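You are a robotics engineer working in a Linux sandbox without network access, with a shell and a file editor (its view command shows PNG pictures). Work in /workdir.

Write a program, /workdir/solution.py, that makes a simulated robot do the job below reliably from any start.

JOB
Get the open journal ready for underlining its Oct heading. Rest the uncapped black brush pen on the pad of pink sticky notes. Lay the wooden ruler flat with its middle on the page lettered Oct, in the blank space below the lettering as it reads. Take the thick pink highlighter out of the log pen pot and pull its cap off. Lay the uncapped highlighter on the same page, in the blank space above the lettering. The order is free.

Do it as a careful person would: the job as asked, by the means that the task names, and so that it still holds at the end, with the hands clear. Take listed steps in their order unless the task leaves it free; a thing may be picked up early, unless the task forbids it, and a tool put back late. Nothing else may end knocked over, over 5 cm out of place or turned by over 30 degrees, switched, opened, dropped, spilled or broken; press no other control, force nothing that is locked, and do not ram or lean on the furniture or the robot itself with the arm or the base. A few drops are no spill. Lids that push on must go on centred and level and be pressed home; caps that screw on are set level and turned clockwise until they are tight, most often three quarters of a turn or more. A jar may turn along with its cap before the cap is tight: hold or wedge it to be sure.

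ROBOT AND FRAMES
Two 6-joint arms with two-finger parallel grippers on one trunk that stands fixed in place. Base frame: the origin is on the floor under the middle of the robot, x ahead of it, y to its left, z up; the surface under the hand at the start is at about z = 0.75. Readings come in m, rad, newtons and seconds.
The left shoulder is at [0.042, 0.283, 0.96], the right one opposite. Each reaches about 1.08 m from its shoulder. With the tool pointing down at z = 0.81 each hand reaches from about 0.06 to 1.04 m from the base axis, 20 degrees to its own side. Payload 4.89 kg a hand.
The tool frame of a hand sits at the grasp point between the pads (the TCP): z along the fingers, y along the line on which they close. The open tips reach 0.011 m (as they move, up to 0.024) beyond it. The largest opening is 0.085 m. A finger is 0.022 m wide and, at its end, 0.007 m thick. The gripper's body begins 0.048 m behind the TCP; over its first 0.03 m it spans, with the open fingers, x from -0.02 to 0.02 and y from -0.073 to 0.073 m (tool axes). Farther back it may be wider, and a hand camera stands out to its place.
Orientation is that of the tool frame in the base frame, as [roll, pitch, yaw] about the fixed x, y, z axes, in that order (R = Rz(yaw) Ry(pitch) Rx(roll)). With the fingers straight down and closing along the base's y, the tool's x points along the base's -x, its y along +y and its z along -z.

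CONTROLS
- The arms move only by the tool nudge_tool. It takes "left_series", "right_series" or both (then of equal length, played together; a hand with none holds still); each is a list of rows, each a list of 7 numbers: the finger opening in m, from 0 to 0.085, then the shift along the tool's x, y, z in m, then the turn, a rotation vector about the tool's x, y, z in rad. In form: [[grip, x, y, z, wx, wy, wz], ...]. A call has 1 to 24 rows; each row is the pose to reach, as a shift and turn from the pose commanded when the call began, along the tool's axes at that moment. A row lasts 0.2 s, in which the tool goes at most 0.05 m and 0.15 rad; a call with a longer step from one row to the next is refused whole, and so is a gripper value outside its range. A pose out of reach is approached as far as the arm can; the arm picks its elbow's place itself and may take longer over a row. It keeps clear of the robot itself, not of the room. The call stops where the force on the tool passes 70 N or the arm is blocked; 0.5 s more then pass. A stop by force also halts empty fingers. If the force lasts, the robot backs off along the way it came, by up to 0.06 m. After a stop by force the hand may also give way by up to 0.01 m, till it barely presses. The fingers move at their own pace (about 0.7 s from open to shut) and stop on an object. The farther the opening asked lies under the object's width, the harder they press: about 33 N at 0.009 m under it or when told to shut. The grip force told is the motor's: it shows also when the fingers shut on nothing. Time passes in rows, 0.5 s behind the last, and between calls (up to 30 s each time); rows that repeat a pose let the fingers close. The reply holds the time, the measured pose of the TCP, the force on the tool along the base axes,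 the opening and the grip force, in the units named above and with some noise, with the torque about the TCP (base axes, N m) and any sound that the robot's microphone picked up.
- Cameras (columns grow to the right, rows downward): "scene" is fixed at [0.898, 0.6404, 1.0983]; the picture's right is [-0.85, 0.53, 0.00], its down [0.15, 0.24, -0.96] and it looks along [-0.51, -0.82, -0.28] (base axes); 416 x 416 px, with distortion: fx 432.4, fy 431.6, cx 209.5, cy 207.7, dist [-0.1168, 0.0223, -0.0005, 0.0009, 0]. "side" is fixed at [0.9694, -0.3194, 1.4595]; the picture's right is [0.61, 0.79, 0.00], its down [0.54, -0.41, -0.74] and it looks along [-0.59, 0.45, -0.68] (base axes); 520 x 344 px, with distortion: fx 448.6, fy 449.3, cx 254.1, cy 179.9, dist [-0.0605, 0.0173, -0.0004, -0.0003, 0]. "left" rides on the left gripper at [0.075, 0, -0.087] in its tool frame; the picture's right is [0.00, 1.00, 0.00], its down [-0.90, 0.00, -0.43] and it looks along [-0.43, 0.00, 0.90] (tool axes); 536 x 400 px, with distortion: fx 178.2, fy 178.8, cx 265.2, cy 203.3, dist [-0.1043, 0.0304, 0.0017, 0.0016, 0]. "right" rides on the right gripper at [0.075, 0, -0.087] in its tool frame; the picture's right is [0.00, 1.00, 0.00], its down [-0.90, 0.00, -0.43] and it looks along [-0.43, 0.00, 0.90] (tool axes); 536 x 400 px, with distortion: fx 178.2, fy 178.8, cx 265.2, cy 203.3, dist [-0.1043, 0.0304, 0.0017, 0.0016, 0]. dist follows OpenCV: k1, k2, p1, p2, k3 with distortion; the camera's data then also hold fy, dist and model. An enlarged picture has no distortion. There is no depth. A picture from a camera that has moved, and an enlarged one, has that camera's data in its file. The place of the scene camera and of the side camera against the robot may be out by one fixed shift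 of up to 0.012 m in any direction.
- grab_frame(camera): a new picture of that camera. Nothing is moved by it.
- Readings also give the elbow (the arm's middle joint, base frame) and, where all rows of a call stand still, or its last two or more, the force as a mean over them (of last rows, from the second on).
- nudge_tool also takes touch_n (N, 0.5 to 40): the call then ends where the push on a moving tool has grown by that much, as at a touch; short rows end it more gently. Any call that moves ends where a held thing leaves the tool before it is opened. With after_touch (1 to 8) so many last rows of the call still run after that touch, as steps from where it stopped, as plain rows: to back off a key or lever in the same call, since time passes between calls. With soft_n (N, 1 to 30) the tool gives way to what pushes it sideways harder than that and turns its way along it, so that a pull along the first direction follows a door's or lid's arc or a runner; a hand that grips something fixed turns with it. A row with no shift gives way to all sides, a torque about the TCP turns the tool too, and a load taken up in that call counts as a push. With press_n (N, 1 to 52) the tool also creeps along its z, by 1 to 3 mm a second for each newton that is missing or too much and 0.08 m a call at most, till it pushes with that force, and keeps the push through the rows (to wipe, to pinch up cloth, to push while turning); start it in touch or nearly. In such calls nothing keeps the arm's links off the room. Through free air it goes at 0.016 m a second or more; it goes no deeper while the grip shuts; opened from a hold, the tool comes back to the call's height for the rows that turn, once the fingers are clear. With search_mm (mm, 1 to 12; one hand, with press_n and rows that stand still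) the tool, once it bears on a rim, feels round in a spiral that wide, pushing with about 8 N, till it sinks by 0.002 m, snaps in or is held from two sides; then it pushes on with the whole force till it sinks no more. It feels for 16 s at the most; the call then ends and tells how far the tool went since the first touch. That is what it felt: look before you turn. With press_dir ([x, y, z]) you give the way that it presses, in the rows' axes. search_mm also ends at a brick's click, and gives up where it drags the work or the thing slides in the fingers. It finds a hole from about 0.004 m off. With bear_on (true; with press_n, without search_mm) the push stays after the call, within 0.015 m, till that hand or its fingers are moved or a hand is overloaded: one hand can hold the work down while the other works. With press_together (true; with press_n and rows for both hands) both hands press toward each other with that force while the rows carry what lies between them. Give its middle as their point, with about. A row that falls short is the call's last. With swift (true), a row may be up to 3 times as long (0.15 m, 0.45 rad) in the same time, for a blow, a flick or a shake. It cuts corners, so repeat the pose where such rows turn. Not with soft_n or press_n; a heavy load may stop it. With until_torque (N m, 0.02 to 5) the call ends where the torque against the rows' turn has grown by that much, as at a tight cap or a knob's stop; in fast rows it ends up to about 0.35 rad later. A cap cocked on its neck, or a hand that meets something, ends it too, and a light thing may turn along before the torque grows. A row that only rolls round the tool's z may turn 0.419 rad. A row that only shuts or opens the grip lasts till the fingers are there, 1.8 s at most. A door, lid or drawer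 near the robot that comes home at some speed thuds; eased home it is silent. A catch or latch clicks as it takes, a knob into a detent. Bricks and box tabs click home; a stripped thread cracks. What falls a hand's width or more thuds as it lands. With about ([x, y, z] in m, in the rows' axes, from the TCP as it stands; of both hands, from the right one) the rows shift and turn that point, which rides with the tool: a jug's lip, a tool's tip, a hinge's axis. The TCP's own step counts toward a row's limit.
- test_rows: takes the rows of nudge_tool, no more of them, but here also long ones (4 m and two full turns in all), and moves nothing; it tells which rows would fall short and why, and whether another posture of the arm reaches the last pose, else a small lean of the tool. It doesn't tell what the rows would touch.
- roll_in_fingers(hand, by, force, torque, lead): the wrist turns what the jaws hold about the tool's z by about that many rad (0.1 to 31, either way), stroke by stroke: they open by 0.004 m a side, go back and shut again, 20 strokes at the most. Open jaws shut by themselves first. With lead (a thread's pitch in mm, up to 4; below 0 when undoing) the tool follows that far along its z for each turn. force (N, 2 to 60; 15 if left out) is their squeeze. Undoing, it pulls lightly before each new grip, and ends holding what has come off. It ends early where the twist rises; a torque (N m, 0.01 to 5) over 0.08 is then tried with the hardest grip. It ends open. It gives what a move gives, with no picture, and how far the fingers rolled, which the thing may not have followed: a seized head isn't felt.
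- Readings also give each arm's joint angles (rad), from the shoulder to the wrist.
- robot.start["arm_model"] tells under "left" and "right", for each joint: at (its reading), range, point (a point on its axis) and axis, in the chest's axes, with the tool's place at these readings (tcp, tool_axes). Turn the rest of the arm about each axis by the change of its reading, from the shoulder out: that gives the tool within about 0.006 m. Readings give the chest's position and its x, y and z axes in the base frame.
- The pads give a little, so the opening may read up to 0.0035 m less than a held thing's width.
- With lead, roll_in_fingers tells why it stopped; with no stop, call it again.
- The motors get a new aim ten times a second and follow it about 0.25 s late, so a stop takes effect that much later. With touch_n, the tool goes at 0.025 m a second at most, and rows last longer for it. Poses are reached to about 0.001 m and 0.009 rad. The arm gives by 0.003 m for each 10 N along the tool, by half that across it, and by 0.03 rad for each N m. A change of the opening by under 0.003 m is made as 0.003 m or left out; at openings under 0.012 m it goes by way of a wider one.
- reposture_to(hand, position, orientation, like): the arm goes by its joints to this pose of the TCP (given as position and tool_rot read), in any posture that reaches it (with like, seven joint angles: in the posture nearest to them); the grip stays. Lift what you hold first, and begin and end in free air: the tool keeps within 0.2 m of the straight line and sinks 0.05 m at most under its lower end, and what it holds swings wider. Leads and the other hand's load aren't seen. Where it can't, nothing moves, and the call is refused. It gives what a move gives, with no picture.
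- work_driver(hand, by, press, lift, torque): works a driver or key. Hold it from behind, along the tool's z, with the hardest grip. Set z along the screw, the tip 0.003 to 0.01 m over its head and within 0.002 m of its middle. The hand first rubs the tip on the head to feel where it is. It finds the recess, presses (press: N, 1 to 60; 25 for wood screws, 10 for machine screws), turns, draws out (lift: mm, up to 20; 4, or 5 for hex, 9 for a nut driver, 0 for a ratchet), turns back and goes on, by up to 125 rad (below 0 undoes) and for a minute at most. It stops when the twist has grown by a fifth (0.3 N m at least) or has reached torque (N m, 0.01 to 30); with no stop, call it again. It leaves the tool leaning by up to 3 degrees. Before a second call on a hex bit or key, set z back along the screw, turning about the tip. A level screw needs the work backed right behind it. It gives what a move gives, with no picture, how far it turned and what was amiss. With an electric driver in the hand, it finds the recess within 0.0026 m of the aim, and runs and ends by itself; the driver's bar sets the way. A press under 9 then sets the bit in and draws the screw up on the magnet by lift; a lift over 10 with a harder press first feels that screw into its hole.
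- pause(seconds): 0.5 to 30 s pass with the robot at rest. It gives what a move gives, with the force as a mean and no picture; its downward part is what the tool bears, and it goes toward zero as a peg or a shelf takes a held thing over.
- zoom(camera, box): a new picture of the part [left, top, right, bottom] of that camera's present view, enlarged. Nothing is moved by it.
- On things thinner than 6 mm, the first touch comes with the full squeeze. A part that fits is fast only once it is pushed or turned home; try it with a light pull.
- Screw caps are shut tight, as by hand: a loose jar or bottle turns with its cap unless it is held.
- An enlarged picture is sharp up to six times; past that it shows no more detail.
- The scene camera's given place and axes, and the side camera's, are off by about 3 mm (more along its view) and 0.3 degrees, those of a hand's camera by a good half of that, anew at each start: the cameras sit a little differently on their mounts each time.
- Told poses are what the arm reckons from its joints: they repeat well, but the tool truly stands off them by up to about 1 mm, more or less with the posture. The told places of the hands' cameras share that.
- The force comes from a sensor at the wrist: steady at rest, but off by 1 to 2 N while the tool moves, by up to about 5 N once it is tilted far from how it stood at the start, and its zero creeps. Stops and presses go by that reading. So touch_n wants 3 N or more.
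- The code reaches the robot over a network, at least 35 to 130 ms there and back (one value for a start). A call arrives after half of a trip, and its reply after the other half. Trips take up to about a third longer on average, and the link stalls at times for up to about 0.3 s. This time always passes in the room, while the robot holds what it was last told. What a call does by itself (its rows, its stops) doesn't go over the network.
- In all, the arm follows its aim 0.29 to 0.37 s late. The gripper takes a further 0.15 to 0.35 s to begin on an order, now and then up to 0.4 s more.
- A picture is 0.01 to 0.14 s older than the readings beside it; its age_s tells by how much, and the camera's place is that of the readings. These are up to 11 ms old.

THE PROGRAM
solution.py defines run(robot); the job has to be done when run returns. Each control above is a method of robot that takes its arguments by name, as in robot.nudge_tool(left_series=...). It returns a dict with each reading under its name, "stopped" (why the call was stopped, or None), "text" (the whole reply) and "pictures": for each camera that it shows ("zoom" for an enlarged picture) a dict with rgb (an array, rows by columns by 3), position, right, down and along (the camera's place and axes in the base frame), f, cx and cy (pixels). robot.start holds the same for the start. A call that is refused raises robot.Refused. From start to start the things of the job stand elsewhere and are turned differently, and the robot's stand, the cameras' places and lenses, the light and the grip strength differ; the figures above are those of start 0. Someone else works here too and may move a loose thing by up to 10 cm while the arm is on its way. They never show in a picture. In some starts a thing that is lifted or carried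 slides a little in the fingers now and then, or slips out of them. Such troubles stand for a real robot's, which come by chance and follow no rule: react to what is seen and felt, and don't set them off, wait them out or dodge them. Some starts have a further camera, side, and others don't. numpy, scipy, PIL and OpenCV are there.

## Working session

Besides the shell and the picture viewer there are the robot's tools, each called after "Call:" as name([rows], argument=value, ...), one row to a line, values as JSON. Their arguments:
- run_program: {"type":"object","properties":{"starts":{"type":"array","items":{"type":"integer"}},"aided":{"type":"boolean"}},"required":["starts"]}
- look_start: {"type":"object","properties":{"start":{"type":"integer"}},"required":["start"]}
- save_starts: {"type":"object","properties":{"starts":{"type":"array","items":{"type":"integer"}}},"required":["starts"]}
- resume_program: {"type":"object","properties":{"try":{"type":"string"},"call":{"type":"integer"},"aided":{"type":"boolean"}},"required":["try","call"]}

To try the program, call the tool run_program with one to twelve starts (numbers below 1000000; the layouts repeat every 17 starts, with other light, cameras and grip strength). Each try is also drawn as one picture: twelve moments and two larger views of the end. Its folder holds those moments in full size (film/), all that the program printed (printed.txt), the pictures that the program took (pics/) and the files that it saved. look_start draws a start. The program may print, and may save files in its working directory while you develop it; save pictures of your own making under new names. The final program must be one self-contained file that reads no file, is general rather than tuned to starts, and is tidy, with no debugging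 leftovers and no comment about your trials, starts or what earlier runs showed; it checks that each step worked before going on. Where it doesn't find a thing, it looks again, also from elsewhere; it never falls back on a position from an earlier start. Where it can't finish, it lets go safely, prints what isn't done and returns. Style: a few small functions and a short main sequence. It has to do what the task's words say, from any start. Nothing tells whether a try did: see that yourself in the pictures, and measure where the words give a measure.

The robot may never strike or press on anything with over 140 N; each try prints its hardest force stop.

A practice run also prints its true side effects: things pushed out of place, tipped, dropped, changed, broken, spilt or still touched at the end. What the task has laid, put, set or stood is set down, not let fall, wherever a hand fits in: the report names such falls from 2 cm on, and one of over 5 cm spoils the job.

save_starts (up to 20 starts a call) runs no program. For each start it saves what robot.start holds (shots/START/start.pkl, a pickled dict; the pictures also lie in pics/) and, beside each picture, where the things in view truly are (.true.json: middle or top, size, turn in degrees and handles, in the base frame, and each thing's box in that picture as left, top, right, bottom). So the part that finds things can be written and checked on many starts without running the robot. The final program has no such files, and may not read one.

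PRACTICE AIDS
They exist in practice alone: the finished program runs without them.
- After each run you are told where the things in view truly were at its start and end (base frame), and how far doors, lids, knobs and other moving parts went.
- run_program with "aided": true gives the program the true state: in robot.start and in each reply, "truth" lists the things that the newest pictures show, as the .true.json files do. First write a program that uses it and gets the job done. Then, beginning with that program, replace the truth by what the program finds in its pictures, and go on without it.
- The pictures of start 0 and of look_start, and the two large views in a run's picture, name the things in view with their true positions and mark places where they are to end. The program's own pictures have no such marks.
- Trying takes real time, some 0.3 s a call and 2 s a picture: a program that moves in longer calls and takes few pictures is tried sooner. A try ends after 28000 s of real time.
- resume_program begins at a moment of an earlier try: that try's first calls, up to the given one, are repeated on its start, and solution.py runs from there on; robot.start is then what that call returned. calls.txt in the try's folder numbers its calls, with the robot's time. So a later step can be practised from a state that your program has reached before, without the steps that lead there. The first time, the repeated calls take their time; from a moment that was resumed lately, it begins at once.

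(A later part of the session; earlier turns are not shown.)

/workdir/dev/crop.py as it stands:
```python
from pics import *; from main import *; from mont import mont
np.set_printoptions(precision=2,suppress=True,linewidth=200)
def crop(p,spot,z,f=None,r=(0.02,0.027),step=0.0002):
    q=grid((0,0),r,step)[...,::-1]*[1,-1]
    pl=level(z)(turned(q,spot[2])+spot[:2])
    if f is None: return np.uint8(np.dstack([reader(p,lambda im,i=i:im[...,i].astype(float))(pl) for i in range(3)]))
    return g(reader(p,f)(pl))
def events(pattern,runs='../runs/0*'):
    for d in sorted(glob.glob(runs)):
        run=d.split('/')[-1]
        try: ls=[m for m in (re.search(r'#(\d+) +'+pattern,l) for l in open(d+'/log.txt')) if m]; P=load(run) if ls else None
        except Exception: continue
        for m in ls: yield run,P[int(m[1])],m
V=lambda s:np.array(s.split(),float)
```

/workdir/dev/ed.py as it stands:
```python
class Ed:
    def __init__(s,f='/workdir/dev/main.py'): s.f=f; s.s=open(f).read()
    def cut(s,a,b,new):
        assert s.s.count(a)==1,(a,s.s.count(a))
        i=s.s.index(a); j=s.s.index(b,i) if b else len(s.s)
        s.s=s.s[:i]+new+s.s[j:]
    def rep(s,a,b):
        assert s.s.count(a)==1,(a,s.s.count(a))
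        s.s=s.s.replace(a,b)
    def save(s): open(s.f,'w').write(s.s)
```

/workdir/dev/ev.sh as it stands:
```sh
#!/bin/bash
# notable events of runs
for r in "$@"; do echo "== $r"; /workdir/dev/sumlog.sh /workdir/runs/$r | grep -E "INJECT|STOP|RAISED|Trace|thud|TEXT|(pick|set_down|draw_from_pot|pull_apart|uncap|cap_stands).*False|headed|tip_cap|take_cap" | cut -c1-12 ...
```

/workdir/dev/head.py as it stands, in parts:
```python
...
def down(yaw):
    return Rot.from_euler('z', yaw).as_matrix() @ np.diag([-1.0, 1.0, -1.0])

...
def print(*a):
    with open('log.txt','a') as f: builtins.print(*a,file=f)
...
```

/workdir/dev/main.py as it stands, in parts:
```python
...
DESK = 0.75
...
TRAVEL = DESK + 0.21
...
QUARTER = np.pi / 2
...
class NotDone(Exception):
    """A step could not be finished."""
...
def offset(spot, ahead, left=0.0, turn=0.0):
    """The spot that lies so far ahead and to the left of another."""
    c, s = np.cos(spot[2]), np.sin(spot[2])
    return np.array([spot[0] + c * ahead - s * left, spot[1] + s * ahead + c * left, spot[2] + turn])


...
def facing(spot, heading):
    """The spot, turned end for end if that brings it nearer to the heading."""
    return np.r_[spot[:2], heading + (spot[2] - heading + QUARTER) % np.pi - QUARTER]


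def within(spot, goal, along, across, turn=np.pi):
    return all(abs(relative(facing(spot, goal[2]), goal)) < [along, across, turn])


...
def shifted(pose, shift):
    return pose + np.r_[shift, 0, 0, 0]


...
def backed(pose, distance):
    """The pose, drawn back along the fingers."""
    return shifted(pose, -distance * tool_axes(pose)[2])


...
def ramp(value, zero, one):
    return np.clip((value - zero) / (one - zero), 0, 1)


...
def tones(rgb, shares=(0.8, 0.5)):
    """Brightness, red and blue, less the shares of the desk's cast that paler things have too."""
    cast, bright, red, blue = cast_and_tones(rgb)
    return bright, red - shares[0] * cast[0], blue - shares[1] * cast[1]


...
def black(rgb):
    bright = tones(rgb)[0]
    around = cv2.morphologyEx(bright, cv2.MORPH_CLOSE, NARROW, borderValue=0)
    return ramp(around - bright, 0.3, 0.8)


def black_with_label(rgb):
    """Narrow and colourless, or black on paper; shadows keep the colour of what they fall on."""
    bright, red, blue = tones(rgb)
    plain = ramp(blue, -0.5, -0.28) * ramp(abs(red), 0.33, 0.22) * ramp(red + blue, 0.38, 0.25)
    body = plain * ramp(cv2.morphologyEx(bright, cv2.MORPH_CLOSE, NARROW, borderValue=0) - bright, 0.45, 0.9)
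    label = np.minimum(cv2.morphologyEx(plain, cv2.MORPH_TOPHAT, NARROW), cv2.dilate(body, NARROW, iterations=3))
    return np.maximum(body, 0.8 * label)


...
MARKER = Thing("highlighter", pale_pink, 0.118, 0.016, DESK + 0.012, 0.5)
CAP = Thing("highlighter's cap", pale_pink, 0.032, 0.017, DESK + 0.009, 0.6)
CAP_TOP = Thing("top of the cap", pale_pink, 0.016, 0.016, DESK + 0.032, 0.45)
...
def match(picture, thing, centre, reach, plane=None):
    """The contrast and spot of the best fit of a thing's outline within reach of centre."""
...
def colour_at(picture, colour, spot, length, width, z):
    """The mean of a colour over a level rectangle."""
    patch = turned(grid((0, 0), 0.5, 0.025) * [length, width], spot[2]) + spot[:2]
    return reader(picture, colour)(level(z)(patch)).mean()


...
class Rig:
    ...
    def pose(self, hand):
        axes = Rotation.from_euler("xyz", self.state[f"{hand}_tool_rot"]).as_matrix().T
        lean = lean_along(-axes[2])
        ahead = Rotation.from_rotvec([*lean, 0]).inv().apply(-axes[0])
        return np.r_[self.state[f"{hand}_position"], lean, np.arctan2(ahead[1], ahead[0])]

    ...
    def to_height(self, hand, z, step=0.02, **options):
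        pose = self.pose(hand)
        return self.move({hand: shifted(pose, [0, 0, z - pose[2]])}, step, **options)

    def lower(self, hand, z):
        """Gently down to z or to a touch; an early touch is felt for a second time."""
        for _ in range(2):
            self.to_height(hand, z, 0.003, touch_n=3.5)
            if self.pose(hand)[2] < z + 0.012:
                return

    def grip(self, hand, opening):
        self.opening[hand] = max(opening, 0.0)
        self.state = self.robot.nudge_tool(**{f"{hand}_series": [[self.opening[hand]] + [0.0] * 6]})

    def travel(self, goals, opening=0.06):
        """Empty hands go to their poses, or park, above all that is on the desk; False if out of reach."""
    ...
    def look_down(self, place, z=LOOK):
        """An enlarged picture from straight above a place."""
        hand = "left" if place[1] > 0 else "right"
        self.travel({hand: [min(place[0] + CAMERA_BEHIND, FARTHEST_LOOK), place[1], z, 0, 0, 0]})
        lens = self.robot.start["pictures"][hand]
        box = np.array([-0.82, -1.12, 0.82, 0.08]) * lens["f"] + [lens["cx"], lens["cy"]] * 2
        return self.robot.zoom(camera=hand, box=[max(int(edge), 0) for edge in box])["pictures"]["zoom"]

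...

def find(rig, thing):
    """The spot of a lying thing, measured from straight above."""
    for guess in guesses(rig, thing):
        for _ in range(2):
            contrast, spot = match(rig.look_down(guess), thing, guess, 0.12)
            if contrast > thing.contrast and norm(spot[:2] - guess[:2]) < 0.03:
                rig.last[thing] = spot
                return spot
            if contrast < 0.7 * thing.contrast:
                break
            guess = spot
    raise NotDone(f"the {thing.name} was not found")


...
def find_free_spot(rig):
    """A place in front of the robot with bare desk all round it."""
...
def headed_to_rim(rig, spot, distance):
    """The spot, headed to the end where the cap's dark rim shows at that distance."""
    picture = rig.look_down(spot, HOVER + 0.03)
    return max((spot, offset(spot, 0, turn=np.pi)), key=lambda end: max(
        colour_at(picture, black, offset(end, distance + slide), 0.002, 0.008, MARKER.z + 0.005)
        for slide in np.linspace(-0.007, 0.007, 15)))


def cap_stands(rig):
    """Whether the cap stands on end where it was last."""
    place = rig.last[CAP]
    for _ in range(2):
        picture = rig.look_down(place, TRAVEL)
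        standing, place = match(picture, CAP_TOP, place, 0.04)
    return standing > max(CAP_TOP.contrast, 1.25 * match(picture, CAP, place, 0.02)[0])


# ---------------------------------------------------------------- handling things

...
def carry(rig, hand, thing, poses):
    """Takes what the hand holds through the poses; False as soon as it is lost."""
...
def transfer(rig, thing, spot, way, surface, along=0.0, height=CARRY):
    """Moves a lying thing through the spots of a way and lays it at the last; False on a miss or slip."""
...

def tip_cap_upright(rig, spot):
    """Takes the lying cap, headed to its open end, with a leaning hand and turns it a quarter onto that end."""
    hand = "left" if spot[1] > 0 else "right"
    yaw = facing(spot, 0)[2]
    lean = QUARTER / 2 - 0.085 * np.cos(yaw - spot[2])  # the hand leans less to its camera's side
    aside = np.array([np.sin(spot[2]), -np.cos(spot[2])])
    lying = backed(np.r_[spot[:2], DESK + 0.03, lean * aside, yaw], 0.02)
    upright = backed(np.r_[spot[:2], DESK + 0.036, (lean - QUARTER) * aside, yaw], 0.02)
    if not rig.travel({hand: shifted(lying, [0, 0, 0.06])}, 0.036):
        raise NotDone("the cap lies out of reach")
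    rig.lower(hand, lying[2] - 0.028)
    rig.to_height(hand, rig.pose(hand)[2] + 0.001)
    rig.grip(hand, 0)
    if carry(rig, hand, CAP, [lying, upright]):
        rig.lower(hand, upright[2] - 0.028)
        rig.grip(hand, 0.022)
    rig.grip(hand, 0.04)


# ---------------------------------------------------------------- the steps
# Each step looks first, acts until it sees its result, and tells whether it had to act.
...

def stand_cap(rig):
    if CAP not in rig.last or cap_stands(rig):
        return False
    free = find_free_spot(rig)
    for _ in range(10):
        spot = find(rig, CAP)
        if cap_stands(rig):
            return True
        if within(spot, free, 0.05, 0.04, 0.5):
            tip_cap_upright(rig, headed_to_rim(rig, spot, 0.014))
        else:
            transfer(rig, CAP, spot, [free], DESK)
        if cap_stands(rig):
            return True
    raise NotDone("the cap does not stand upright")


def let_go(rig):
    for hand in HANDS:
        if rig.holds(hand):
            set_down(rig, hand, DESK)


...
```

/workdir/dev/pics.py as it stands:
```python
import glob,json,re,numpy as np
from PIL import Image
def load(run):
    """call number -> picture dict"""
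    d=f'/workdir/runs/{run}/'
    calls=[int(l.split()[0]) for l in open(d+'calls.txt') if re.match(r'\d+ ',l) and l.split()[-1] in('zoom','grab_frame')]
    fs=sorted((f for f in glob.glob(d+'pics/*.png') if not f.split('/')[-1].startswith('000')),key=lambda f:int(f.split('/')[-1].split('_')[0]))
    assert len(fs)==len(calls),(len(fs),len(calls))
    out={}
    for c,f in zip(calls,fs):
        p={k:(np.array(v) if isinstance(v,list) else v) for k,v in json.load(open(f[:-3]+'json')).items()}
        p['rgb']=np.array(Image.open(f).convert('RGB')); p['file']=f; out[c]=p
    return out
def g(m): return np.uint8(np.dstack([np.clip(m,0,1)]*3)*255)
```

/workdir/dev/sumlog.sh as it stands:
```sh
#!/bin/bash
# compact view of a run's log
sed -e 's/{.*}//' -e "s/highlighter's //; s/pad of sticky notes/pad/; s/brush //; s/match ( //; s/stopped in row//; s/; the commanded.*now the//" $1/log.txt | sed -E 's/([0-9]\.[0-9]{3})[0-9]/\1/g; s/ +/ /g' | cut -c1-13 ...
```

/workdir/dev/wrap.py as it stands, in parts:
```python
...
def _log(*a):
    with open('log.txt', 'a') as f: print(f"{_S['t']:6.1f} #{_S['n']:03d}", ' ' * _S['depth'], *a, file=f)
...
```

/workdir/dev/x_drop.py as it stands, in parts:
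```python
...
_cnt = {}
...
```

View /workdir/dev/v.png

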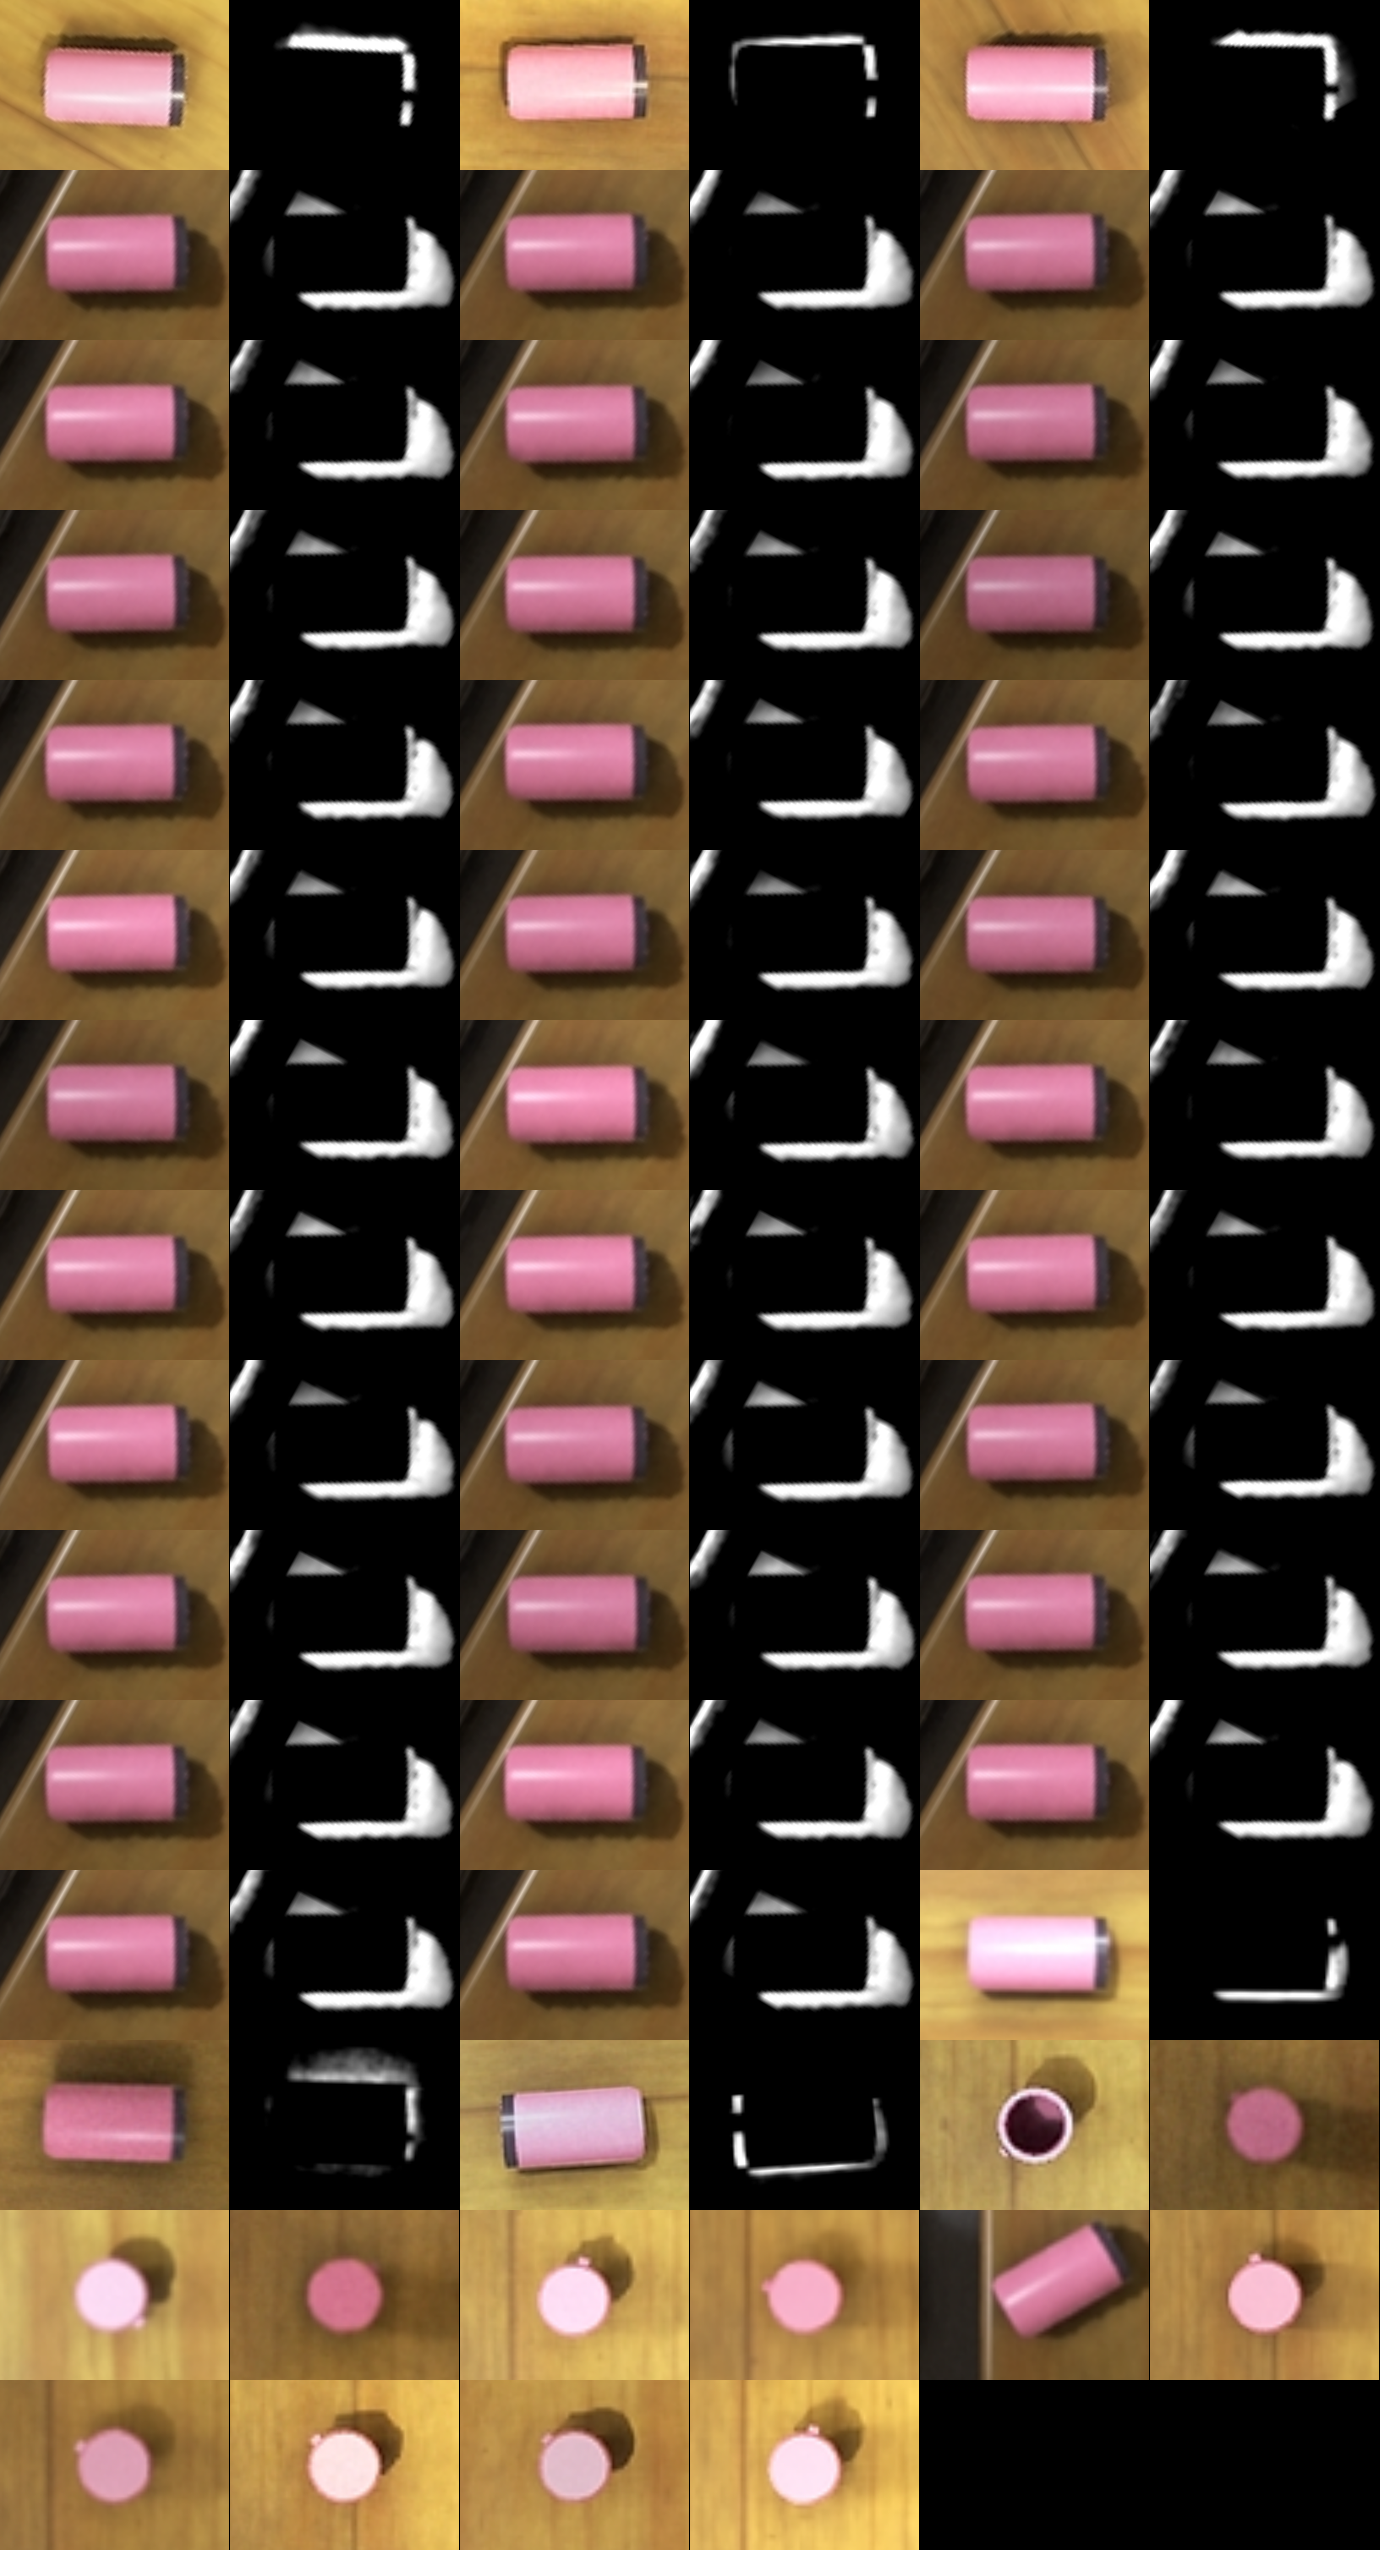

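```bash
cd /workdir/dev; cat > t2.py <<'EOF'
from crop import *
def grey(rgb): return black(rgb)*ramp(tones(rgb)[2],-0.45,-0.25)
def grey2(rgb):
    _,red,blue=tones(rgb)
    return black(rgb)*ramp(red-blue,0.65,0.4)
seen=set()
for run,p,m in events(r'headed_to_rim \( \[(.*?)\] ([\d.]+)\) -> \[(.*?)\]'):
    if (run,m[3]) in seen: continue
    seen.add((run,m[3])); sp=V(m[4]); d=float(m[3])
    print(run,d,*[np.array([max(colour_at(p,f,offset(e,d+s),0.002,0.013,MARKER.z+0.003) for s in np.linspace(-.007,.007,15)) for e in (sp,offset(sp,0,turn=np.pi))]) for f in (black,grey,grey2,black_with_label)])
seen=set()
for run,p,m in list(events(r'match \( top of the cap .*-> \(([\d.]+) \[(.*?)\]'))[::-1]:
    if run not in seen: seen.add(run); print(run,round(colour_at(p,black,V(m[3]),0.008,0.008,CAP_TOP.z),2),end=', ')
EOF
python3 t2.py
```

```text
014_start1 0.015 [0.51 0.03] [0.51 0.  ] [0.49 0.  ] [0.49 0.  ]
018_start14 0.014 [0.68 0.  ] [0.63 0.  ] [0.58 0.  ] [0.63 0.2 ]
018_start16 0.014 [0.49 0.14] [0.48 0.02] [0.46 0.01] [0.38 0.31]
018_start7 0.014 [0.75 0.  ] [0.75 0.  ] [0.75 0.  ] [0.68 0.13]
019_start17 0.031 [0.6 0. ] [0.6 0. ] [0.6 0. ] [0.4  0.45]
019_start17 0.014 [0.91 0.09] [0.82 0.02] [0.8 0. ] [0.61 0.28]
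019_start18 0.031 [0.91 0.  ] [0.91 0.  ] [0.91 0.  ] [0.04 0.26]
019_start19 0.031 [0.96 0.03] [0.96 0.03] [0.96 0.03] [0.09 0.06]
019_start20 0.031 [0.74 0.01] [0.74 0.01] [0.74 0.01] [0.58 0.3 ]
020_start21 0.014 [0.6 0. ] [0.59 0.  ] [0.56 0.  ] [0.46 0.31]
020_start22 0.014 [0.51 0.02] [0.51 0.  ] [0.51 0.  ] [0.46 0.  ]
020_start23 0.014 [0.3  0.52] [0.04 0.52] [0.   0.51] [0.12 0.69]
020_start23 0.92, 020_start22 0.0, 020_start21 0.0, 019_start20 0.0, 019_start19 0.0, 019_start18 0.0, 019_start17 0.0, 018_start7 0.0, 018_start3 0.0, 018_start16 0.0, 018_start15 0.0, 018_start14 0.0, 017_start8 0.0, 017_start7 0.0, 017_start6 0.0, 017_start4 0.0, 017_start13 0.0, 017_start12 0.0, 016_start9 0.0, 016_start5 0.0, 016_start2 0.0, 016_start10 0.0, 016_start1 0.0, 014_start3 0.0, 014_start2 0.0, 014_start11 0.0, 014_start1 0.0, 
```

```bash
cd /workdir/dev; cat > t2.py <<'EOF'
from crop import *
from collections import defaultdict
R=defaultdict(list)
for run,p,m in events(r"match \( highlighter's cap \[(.*?)\] 0.120\) -> \(([\d.]+) \[(.*?)\]",'../runs/0[12][0489]*'):
    if len(R[run])<4: R[run].append(round(float(match(p,CAP,V(m[2]),0.12)[0]),2))
print(dict(R))
for run,n,c in (('017_start7',98,(0.464,0.127)),('017_start7',104,(0.635,0.4)),('016_start9',102,(0.728,0.083)),('016_start2',102,(0.732,0.083)),('017_start7',144,(0.387,-0.281))):
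    p=load(run)[n]; print(run,n,match(p,CAP,c,0.12),match(p,CAP_TOP,c,0.12))
seen=set()
for run,p,m in events(r"find_free_spot",'../runs/0[12][0789]*'):
    if run not in seen: seen.add(run); a,b=match(p,CAP_TOP,(0.4,0.1),0.11); print(f'{a:.2f}',b[:2],end=' ')
EOF
python3 t2.py | sed 's/np.float64//g; s/array//g'
```

```text
{'014_start1': [0.93, 0.97], '018_start14': [0.85], '018_start16': [0.8, 0.89], '018_start7': [0.83], '019_start17': [0.85, 0.93, 0.92, 0.92], '020_start21': [0.87, 0.9, 0.92], '020_start22': [0.97, 0.97, 0.95], '020_start23': [0.76, 1.0, 0.92]}
017_start7 98 ((0.6420020572573876), ([ 0.46,  0.1 , -1.49])) ((0.7100384595031048), ([ 0.46,  0.09, -1.28]))
017_start7 104 ((0.6519221696942734), ([ 0.63,  0.35, -0.27])) ((0.7751265458545975), ([ 0.61,  0.42, -1.07]))
016_start9 102 ((0.8076651571118619), ([ 0.73,  0.13, -1.55])) ((0.8765107935368873), ([0.73, 0.13, 1.6 ]))
016_start2 102 ((0.7726108055201462), ([ 0.73,  0.13, -1.57])) ((0.8509040780361173), ([0.73, 0.13, 1.62]))
017_start7 144 ((0.37207255313276416), ([ 0.41, -0.31, -1.03])) ((0.4932065214635967), ([ 0.35, -0.31,  0.67]))
0.00 [ 0.29 -0.01] 0.00 [ 0.36 -0.01] 0.52 [0.51 0.19] 0.38 [ 0.35 -0.03] 0.00 [ 0.29 -0.01] 0.51 [0.37 0.  ] 0.00 [0.35 0.18] 0.00 [ 0.29 -0.01] 0.00 [ 0.33 -0.01] 0.00 [ 0.34 -0.01] 0.00 [ 0.29 -0.01] 0.60 [0.49 0.02] 0.03 [0.29 0.13] 0.00 [ 0.33 -0.01] 0.45 [ 0.35 -0.03] 0.53 [0.51 0.19] 0.04 [0.29 0.1 ] 0.13 [ 0.4  -0.01] 
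```

```bash
cd /workdir/dev; cp main.py main_v3.py; cat > e1.py <<'EOF'
from ed import Ed
e=Ed()
e.rep('''def black_with_label(rgb):
    """Narrow and colourless, or black on paper; shadows keep the colour of what they fall on."""''','''def black_not_shadow(rgb):
    return black(rgb) * ramp(tones(rgb)[2], -0.45, -0.25)


def black_with_label(rgb):
    """Narrow and colourless, or black on paper; shadows keep the colour of what they fall on."""''')
e.rep('''def find(rig, thing):
''','''def find(rig, thing, allowed=lambda spot: True):
''')
e.rep('''norm(spot[:2] - guess[:2]) < 0.03:''','''norm(spot[:2] - guess[:2]) < 0.03 and allowed(spot):''')
e.rep('colour_at(picture, black, offset(end, distance + slide), 0.002, 0.008, MARKER.z + 0.005)','colour_at(picture, black_not_shadow, offset(end, distance + slide), 0.002, 0.013, MARKER.z + 0.003)')
e.cut('def cap_stands(rig):','# ---------------------------------------------------------------- handling things','''def find_cap(rig):
    """The cap's spot, and whether its open end points "down", "up" or "aside"."""
    for lost in (False, True):
        if lost:
            find(rig, CAP, lambda spot: not within(spot, rig.last[MARKER], 0.07, 0.012))
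        place = rig.last[CAP]
        for _ in range(2):
            picture = rig.look_down(place, TRAVEL)
            standing, place = match(picture, CAP_TOP, place, 0.04)
        if standing > max(CAP_TOP.contrast, 1.25 * match(picture, CAP, place, 0.02)[0]):
            hollow = colour_at(picture, black, place, 0.008, 0.008, CAP_TOP.z) > 0.4
            return np.r_[place[:2], QUARTER], "up" if hollow else "down"
    return rig.last[CAP], "aside"


''')
e.rep('DESK + 0.009, 0.6)','DESK + 0.009, 0.68)')
e.cut('def tip_cap_upright(rig, spot):','# ---------------------------------------------------------------- the steps','''def tip_cap(rig, spot, standing):
    """A leaning hand turns the cap a quarter, so that the side it is headed to comes to face down."""
    hand = "left" if spot[1] > 0 else "right"
    yaw = facing(spot, 0)[2]
    lean = QUARTER / 2 - 0.085 * np.cos(yaw - spot[2])  # the hand leans less to its camera's side
    aside = np.array([np.sin(spot[2]), -np.cos(spot[2])])
    heights = (0.036, 0.03) if standing else (0.03, 0.036)
    before, after = (backed(np.r_[spot[:2], DESK + height, angle * aside, yaw], 0.02)
                     for height, angle in zip(heights, (lean, lean - QUARTER)))
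    if not rig.travel({hand: shifted(before, [0, 0, 0.06])}, 0.036):
        raise NotDone("the cap is out of reach")
    rig.lower(hand, before[2] - 0.028)
    rig.to_height(hand, rig.pose(hand)[2] + 0.001)
    rig.grip(hand, 0)
    if carry(rig, hand, CAP, [before, after]):
        rig.lower(hand, after[2] - 0.028)
        rig.grip(hand, 0.022)
    rig.grip(hand, 0.04)


''')
e.cut('def stand_cap(rig):','def let_go','''def stand_cap(rig):
    if CAP not in rig.last:
        return False
    for attempt in range(10):
        spot, open_end = find_cap(rig)
        if open_end == "down":
            return attempt > 0
        if attempt == 0:
            free = find_free_spot(rig)
        if open_end == "up":
            tip_cap(rig, spot, standing=True)
        elif within(spot, free, 0.05, 0.04, 0.5):
            tip_cap(rig, headed_to_rim(rig, spot, 0.014), standing=False)
        else:
            transfer(rig, CAP, spot, [free], DESK)
    raise NotDone("the cap does not stand upright")


''')
e.save()
e=Ed('wrap.py'); e.s=e.s.replace('tip_cap_upright','tip_cap').replace('cap_stands','find_cap'); e.save()
e=Ed('ev.sh'); e.s=e.s.replace('|cap_stands','').replace('|headed','|find_cap.*(up|aside)|headed'); e.save()
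EOF
python3 e1.py; python3 mkdrop.py 24:CAP/1/0.6 25:CAP/1/0.2,MARKER/4/0.8
cat >> x_drop.py <<'EOF'
_h = headed_to_rim
def headed_to_rim(rig, spot, d):
    r = _h(rig, spot, d)
    if d < 0.02 and not _cnt.get('flip'):
        _cnt['flip'] = 1; _log('INJECTED FLIP'); return offset(r, 0, turn=np.pi)
    return r
EOF
./build.sh dev/x_drop.py
```

```text
(no output)
```

Call:
run_program(starts=[24,25], aided=true)

```text
start 24: the program ran to its end; ended at 408 s after 251 calls; force stops 0; side effects: highlighter pink/cap tipped; picture: runs/021_start24/film.png
truly, at the start (base frame, m): purple-ink brush pen middle [0.628, 0.042, 0.761], turned -1.0 degrees; sticky notes middle [0.384, -0.28, 0.755], turned 175.0 degrees; ruler middle [0.402, 0.128, 0.751], turned -113.0 degrees; october page foot space top [0.592, 0.13, 0.757], turned -90.0 degrees; pink highlighter middle [0.73, 0.027, 0.818], turned 77.0 degrees; october page heading space top [0.728, 0.13, 0.757], turned -90.0 degrees; thermal printer design dial middle [0.679, -0.352, 0.807], turned to -0.0 degrees (shut -45.0, open 45.0); pencil middle [0.61, -0.2, 0.754], turned -12.0 degrees; thermal printer lid middle [0.749, -0.38, 0.805], turned to -0.0 degrees (shut 0.0, open 105.0); striped planet sticker middle [0.571, 0.229, 0.766], turned -90.0 degrees; thermal printer middle [0.692, -0.38, 0.778], turned -90.0 degrees; coral sunburst sticker middle [0.569, 0.255, 0.766], turned -90.0 degrees; pink highlighter cap middle [0.725, 0.035, 0.866], turned 77.0 degrees; purple pen cap middle [0.601, -0.112, 0.755], turned 32.0 degrees; tracker page fold middle [0.656, 0.217, 0.764], turned to 0.0 degrees (shut 0.0, open 60.0); tracker page fold middle [0.656, 0.241, 0.766], turned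 to -0.6 degrees (shut 0.0, open 60.0)
truly, at the end (base frame, m): purple-ink brush pen middle [0.387, -0.277, 0.765], turned -1.0 degrees; sticky notes middle [0.384, -0.28, 0.755], turned 175.0 degrees; ruler middle [0.593, 0.106, 0.759], turned -90.0 degrees; october page foot space top [0.592, 0.13, 0.757], turned -90.0 degrees; pink highlighter middle [0.73, 0.134, 0.765], turned -180.0 degrees; october page heading space top [0.728, 0.13, 0.757], turned -90.0 degrees; gold tassel middle [0.553, 0.395, 0.751], turned -70.0 degrees; sticker pack end flap middle [0.59, 0.412, 0.759], turned to -0.0 degrees (shut 0.0, open 178.0); cherry sticker middle [0.591, 0.402, 0.758], turned -93.0 degrees; sticker sheet fold middle [0.596, 0.411, 0.758], turned to 0.9 degrees (shut 0.0, open 70.0); washi tape roll middle [0.585, 0.518, 0.757], turned -20.0 degrees; cupcake sticker middle [0.612, 0.444, 0.759], turned -93.0 degrees; cheesecake sticker middle [0.611, 0.414, 0.759], turned -93.0 degrees; macaron sticker middle [0.617, 0.375, 0.759], turned -90.0 degrees; sticker book cover middle [0.62, 0.395, 0.757], turned to -0.0 degrees (shut 0.0, open 175.0); sticker sheet fold middle [0.627, 0.409, 0.758], turned to 1.7 degrees (shut 0.0, open 70.0)
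truly, parts that move: thermal printer design dial turns from -45 (shut) to 45 (open) degrees: -0 at the start, -0 to -0 on the way, -0 at the end; thermal printer lid turns from 0 (shut) to 105 (open) degrees: -0 at the start, -0 to -0 on the way, -0 at the end; tracker page fold turns from 0 (shut) to 60 (open) degrees: 0 at the start, 0 to 0 on the way, 0 at the end; tracker page fold turns from 0 (shut) to 60 (open) degrees: -0.6 at the start, -0.6 to -0.6 on the way, -0.6 at the end; tracker page turns from 0 (shut) to 124 (open) degrees: -0.3 at the start, -27.3 to -0.3 on the way, -25 at the end; tracker page fold turns from 0 (shut) to 60 (open) degrees: 0.8 at the start, 0.8 to 0.8 on the way, 0.8 at the end; october page turns from 0 (shut) to 178 (open) degrees: -0 at the start, -0 to -0 on the way, -0 at the end; print key slides from 0 (shut) to 2 (open) mm: -0 at the start, -0 to -0 on the way, -0 at the end
Done.

start 25: the program ran to its end; ended at 681 s after 448 calls; force stops 0; side effects: none; picture: runs/021_start25/film.png
truly, at the start (base frame, m): purple-ink brush pen middle [0.628, -0.008, 0.761], turned -1.0 degrees; sticky notes middle [0.358, -0.04, 0.755], turned 114.0 degrees; ruler middle [0.392, 0.165, 0.751], turned -122.0 degrees; october page foot space top [0.592, 0.08, 0.757], turned -90.0 degrees; pink highlighter middle [0.73, -0.023, 0.818], turned 77.0 degrees; october page heading space top [0.728, 0.08, 0.757], turned -90.0 degrees; purple pen cap middle [0.601, -0.162, 0.755], turned 32.0 degrees; pink highlighter cap middle [0.725, -0.015, 0.866], turned 77.0 degrees; pencil middle [0.61, -0.25, 0.754], turned -12.0 degrees; macaron sticker middle [0.612, 0.329, 0.759], turned -91.0 degrees; sticker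 pack end flap middle [0.585, 0.366, 0.759], turned to -0.0 degrees (shut 0.0, open 178.0); sticker sheet fold middle [0.591, 0.365, 0.758], turned to 0.9 degrees (shut 0.0, open 70.0); striped planet sticker middle [0.571, 0.179, 0.766], turned -90.0 degrees; sticker book cover middle [0.62, 0.345, 0.757], turned to -0.0 degrees (shut 0.0, open 175.0); gold tassel middle [0.553, 0.345, 0.751], turned -70.0 degrees; cheesecake sticker middle [0.607, 0.368, 0.759], turned -94.0 degrees
truly, at the end (base frame, m): purple-ink brush pen middle [0.361, -0.039, 0.765], turned -59.0 degrees; sticky notes middle [0.358, -0.04, 0.755], turned 114.0 degrees; ruler middle [0.599, 0.053, 0.759], turned -92.0 degrees; october page foot space top [0.598, 0.08, 0.757], turned -92.0 degrees; pink highlighter middle [0.144, 0.133, 0.054], turned 10.0 degrees; october page heading space top [0.733, 0.076, 0.757], turned -92.0 degrees; washi tape roll middle [0.585, 0.468, 0.757], turned -20.0 degrees; sticker pack end flap middle [0.585, 0.366, 0.759], turned to -0.0 degrees (shut 0.0, open 178.0); gold tassel middle [0.553, 0.345, 0.751], turned -70.0 degrees; sticker sheet fold middle [0.591, 0.365, 0.758], turned to 0.9 degrees (shut 0.0, open 70.0); cupcake sticker middle [0.608, 0.398, 0.759], turned -94.0 degrees; print key middle [0.677, -0.43, 0.802], slid to -0.0 (shut 0.0, open 0.002); thermal printer design dial middle [0.679, -0.402, 0.807], turned to -0.0 degrees (shut -45.0, open 45.0); cheesecake sticker middle [0.607, 0.368, 0.759], turned -94.0 degrees; orange star sticker middle [0.611, 0.527, 0.75], turned -97.0 degrees; sticker sheet fold middle [0.622, 0.363, 0.758], turned to 1.7 degrees (shut 0.0, open 70.0)
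truly, parts that move: sticker pack end flap turns from 0 (shut) to 178 (open) degrees: -0 at the start, -0 to -0 on the way, -0 at the end; sticker sheet fold turns from 0 (shut) to 70 (open) degrees: 0.9 at the start, 0.9 to 0.9 on the way, 0.9 at the end; sticker book cover turns from 0 (shut) to 175 (open) degrees: -0 at the start, -0 to -0 on the way, -0 at the end; tracker page fold turns from 0 (shut) to 60 (open) degrees: -0.6 at the start, -0.6 to -0.6 on the way, -0.6 at the end; tracker page fold turns from 0 (shut) to 60 (open) degrees: 0 at the start, 0 to 0 on the way, 0 at the end; tracker page fold turns from 0 (shut) to 60 (open) degrees: 0.8 at the start, 0.8 to 0.8 on the way, 0.8 at the end; tracker page turns from 0 (shut) to 124 (open) degrees: -0.3 at the start, -23.6 to -0.3 on the way, -20.6 at the end; thermal printer design dial turns from -45 (shut) to 45 (open) degrees: -0 at the start, -0 to -0 on the way, -0 at the end
Not done: lay_highlighter: the highlighter was not found
```

```bash
cd /workdir/dev; for r in 021_start24 021_start25; do echo == $r; ./sumlog.sh ../runs/$r | grep -v "0.290 0.250" | awk '/pull_apart/{f=1} f' | grep -v "journal\|find_space\| highlighter \[.*0.120" | head -52 | cut -c1-112; done; grep -E "tip_cap|pick|set_down" ../runs/021_start24/log.txt | grep -o "'cap'[^)]*" | tail -6
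```

```text
== 021_start24
 157.4 #085 pull_apart () -> True 
 157.4 #085 uncap ( [ 0.434 0.177 -1.570]) -> True 
 163.1 #087 carry left highlighter True
 170.5 #091 set_down ( left 0.757) -> True 
 181.5 #096 grip right 0.0 31.6 [0.436, 0.143, 0.845] [0.3, -0.2, 0.2]
 181.5 #096 INJECTED DROP CAP [0.436 0.143 0.845 0.312 0.000 0.001]
 188.9 #101 lay_highlighter () -> True 
 191.4 #103 top of the cap [0.436 0.143 0.001] 0.040) -> (0.095 [ 0.399 0.094 -1.060]) 
 192.7 #105 top of the cap [ 0.399 0.094 -1.060] 0.040) -> (0.875 [0.363 0.139 0.364]) 
 192.7 #105 cap [0.363 0.139 0.364] 0.020) -> (0.995 [0.353 0.141 0.322]) 
 194.4 #107 cap [0.436 0.143 0.001] 0.120) -> (0.981 [0.353 0.141 0.327]) 
 195.8 #109 cap [0.353 0.141 0.327] 0.120) -> (0.994 [0.354 0.141 0.311]) 
 197.3 #111 top of the cap [0.354 0.141 0.311] 0.040) -> (0.874 [0.359 0.143 0.309]) 
 198.4 #113 top of the cap [0.359 0.143 0.309] 0.040) -> (0.873 [0.348 0.139 0.329]) 
 198.4 #113 cap [0.348 0.139 0.329] 0.020) -> (0.998 [0.353 0.141 0.343 ]) 
 198.4 #113 find_cap () -> ([0.354 0.141 0.311] aside) 
 200.2 #115 find_free_spot () -> [ 0.452 0.081 -1.570] 
 208.4 #119 cap [0.354 0.141 0.311] 0.030) -> (0.850 [0.356 0.140 0.316]) 
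 216.6 #124 grip left 0.016 39.9 [0.354, 0.140, 0.775] [-0.1, 0.4, -0.6]
 216.6 #124 pick ( left cap [0.354 0.141 0.311] 0.000) -> True 
 223.6 #127 carry left cap True
 232.0 #131 set_down ( left 0.750) -> True 
 236.9 #134 top of the cap [0.452 0.081 1.567] 0.040) -> (0.656 [ 0.451 0.074 -1.634]) 
 238.0 #136 top of the cap [ 0.451 0.074 -1.634] 0.040) -> (0.679 [ 0.451 0.073 -1.640]) 
 238.0 #136 cap [ 0.451 0.073 -1.640] 0.020) -> (0.760 [0.451 0.080 1.536]) 
 239.5 #138 cap [0.452 0.081 1.567] 0.120) -> (0.704 [0.452 0.080 1.549]) 
 240.9 #140 top of the cap [0.452 0.080 1.549] 0.040) -> (0.667 [ 0.452 0.087 -1.565]) 
 242.0 #142 top of the cap [ 0.452 0.087 -1.565] 0.040) -> (0.661 [ 0.451 0.087 -1.519]) 
 242.0 #142 cap [ 0.451 0.087 -1.519] 0.020) -> (0.740 [0.452 0.080 1.566]) 
 242.0 #142 find_cap () -> ([0.452 0.080 1.549] aside) 
 244.6 #145 headed_to_rim ( [0.452 0.080 1.549] 0.014) -> [0.452 0.080 4.691] 
 244.6 #145 INJECTED FLIP
 262.1 #152 grip left 0.016 40.0 [0.451, 0.067, 0.775] [-0.6, 2.5, 0.6]
 270.2 #155 carry left cap True
 275.5 #158 tip_cap ( [0.452 0.080 7.833 ]) -> None 
 283.5 #162 top of the cap [0.452 0.095 1.548] 0.040) -> (0.887 [0.452 0.079 0.012]) 
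 284.6 #164 top of the cap [0.452 0.079 0.012] 0.040) -> (0.893 [0.452 0.079 1.287 ]) 
 284.6 #164 cap [0.452 0.079 1.287 ] 0.020) -> (0.486 [ 0.458 0.077 -0.204]) 
 284.6 #164 find_cap () -> ([0.452 0.079 1.570] up) 
 302.5 #171 grip left 0.016 39.2 [0.451, 0.063, 0.774] [-0.7, 3.0, 2.3]
 310.6 #174 carry left cap True
 315.7 #177 tip_cap ( [0.452 0.079 1.570]) -> None 
 322.4 #180 top of the cap [ 0.452 0.091 -1.57 ] 0.040) -> (0.654 [0.461 0.077 1.555]) 
 323.5 #182 top of the cap [0.461 0.077 1.555] 0.040) -> (0.405 [0.462 0.091 1.106]) 
 323.5 #182 cap [0.462 0.091 1.106] 0.020) -> (0.461 [ 0.468 0.084 -1.566]) 
 324.9 #184 cap [ 0.452 0.091 -1.57 ] 0.120) -> (0.672 [ 0.462 0.084 -1.548]) 
 326.0 #186 cap [ 0.462 0.084 -1.548] 0.120) -> (0.652 [ 0.462 0.084 -1.566]) 
 329.8 #188 cap [ 0.624 0.352 -0.158] 0.120) -> (0.719 [ 0.609 0.418 -1.103]) 
 331.0 #190 cap [ 0.609 0.418 -1.103] 0.120) -> (0.713 [ 0.609 0.418 -1.110]) 
 332.6 #192 top of the cap [ 0.609 0.418 -1.110] 0.040) -> (0.841 [ 0.608 0.420 -0.893]) 
 333.6 #194 top of the cap [ 0.608 0.420 -0.893] 0.040) -> (0.834 [ 0.608 0.421 -0.888]) 
 333.6 #194 cap [ 0.608 0.421 -0.888] 0.020) -> (0.680 [ 0.609 0.418 -1.081]) 
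== 021_start25
 205.3 #108 pull_apart () -> True 
 205.3 #108 uncap ( [ 0.425 0.126 -1.570]) -> True 
 211.2 #111 HEARD thud
 211.2 #111 grip left 0.0 27.6 [0.571, 0.107, 0.818] [0.0, 0.5, 0.4]
 211.2 #111 INJECTED DROP MARKER [ 0.571 0.107 0.818 -0.157 0.001 -1.574]
 219.0 #114 STOP 3 (right hand): the held thing left the tool [0.420, 0.45, 1.070] [0.423, 0.058, 0.885]
 219.0 #114 HEARD thud
 222.4 #116 grip right 0.0 30.4 [0.423, 0.058, 0.885] [-0.4, 0.0, -0.5]
 222.4 #116 INJECTED DROP CAP [ 0.423 0.058 0.885 0.624 -0.002 0.001]
 276.9 #165 lay_highlighter RAISED NotDone('the highlighter was not found')
 280.1 #167 top of the cap [0.423 0.058 0.001] 0.040) -> (0.872 [0.433 0.094 1.079 ]) 
 281.3 #169 top of the cap [0.433 0.094 1.079 ] 0.040) -> (0.827 [0.439 0.109 1.161]) 
 281.3 #169 cap [0.439 0.109 1.161] 0.020) -> (0.892 [0.437 0.104 1.171]) 
 282.8 #171 cap [0.423 0.058 0.001] 0.120) -> (0.961 [0.437 0.104 1.141]) 
 284.2 #173 cap [0.437 0.104 1.141] 0.120) -> (0.961 [0.437 0.104 1.141]) 
 285.7 #175 top of the cap [0.437 0.104 1.141] 0.040) -> (0.873 [0.440 0.110 1.185]) 
 286.9 #177 top of the cap [0.440 0.110 1.185] 0.040) -> (0.871 [0.440 0.110 1.191]) 
 286.9 #177 cap [0.440 0.110 1.191] 0.020) -> (0.940 [0.437 0.104 1.174 ]) 
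 286.9 #177 find_cap () -> ([0.437 0.104 1.141] aside) 
 288.8 #179 find_free_spot () -> [ 0.488 -0.12 -1.570] 
 300.4 #183 cap [0.437 0.104 1.141] 0.030) -> (0.837 [0.437 0.102 1.106]) 
 309.0 #188 grip right 0.016 36.2 [0.438, 0.103, 0.775] [0.3, -0.6, -0.5]
 309.0 #188 pick ( right cap [0.437 0.104 1.141] 0.000) -> True 
 313.3 #190 carry right cap True
 321.8 #194 set_down ( right 0.750) -> True 
 326.8 #197 top of the cap [ 0.488 -0.120 1.572] 0.040) -> (0.874 [ 0.487 -0.127 -1.590]) 
 327.9 #199 top of the cap [ 0.487 -0.127 -1.590] 0.040) -> (0.875 [ 0.487 -0.113 -1.555 ]) 
 327.9 #199 cap [ 0.487 -0.113 -1.555 ] 0.020) -> (1.000 [ 0.487 -0.119 1.562]) 
 329.5 #201 cap [ 0.488 -0.120 1.572] 0.120) -> (0.987 [ 0.487 -0.120 -1.574]) 
 331.0 #203 top of the cap [ 0.487 -0.120 -1.574] 0.040) -> (0.875 [ 0.487 -0.113 -1.560]) 
 332.2 #205 top of the cap [ 0.487 -0.113 -1.560] 0.040) -> (0.875 [ 0.487 -0.113 -1.558]) 
 332.2 #205 cap [ 0.487 -0.113 -1.558] 0.020) -> (0.998 [ 0.487 -0.120 -1.545]) 
 332.2 #205 find_cap () -> ([ 0.487 -0.120 -1.574] aside) 
 334.9 #208 headed_to_rim ( [ 0.487 -0.120 -1.574] 0.014) -> [ 0.487 -0.120 -1.574] 
 334.9 #208 INJECTED FLIP
 353.3 #215 grip right 0.016 38.8 [0.486, -0.133, 0.775] [-0.2, 0.2, -0.8]
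 361.2 #218 carry right cap True
 366.8 #221 tip_cap ( [ 0.487 -0.120 1.567 ]) -> None 
 375.0 #225 top of the cap [ 0.487 -0.104 1.566] 0.040) -> (0.930 [ 0.486 -0.123 -0.577]) 
 376.1 #227 top of the cap [ 0.486 -0.123 -0.577] 0.040) -> (0.965 [ 0.486 -0.123 1.257]) 
 376.1 #227 cap [ 0.486 -0.123 1.257] 0.020) -> (0.559 [ 0.485 -0.128 1.307]) 
 376.1 #227 find_cap () -> ([ 0.486 -0.123 1.570] up) 
 394.2 #234 grip right 0.016 38.2 [0.485, -0.138, 0.774] [-0.1, -0.2, -0.2]
 402.3 #237 carry right cap True
 407.5 #240 tip_cap ( [ 0.486 -0.123 1.570]) -> None 
 414.3 #243 top of the cap [ 0.486 -0.109 -1.570] 0.040) -> (0.875 [ 0.485 -0.126 1.527]) 
 415.5 #245 top of the cap [ 0.485 -0.126 1.527] 0.040) -> (0.874 [ 0.485 -0.114 -1.537]) 
 415.5 #245 cap [ 0.485 -0.114 -1.537] 0.020) -> (0.998 [ 0.486 -0.120 1.591]) 
 417.1 #247 cap [ 0.486 -0.109 -1.570] 0.120) -> (0.981 [ 0.486 -0.121 -1.565]) 
 418.6 #249 top of the cap [ 0.486 -0.121 -1.565] 0.040) -> (0.872 [ 0.485 -0.114 -1.519]) 
 419.8 #251 top of the cap [ 0.485 -0.114 -1.519] 0.040) -> (0.874 [ 0.485 -0.114 -1.559]) 
 419.8 #251 cap [ 0.485 -0.114 -1.559] 0.020) -> (0.998 [ 0.486 -0.121 -1.543]) 
'cap': ([0.353, 0.139, 0.758], -72.0, 90
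'cap': ([0.453, 0.079, 0.758], 0.0, 90
'cap': ([0.452, 0.078, 0.766], -47.0, 180
'cap': ([0.463, 0.083, 0.758], 0.0, 90
'cap': ([0.463, 0.083, 0.758], 0.0, 90
'cap': ([0.463, 0.083, 0.758], 0.0, 90
```

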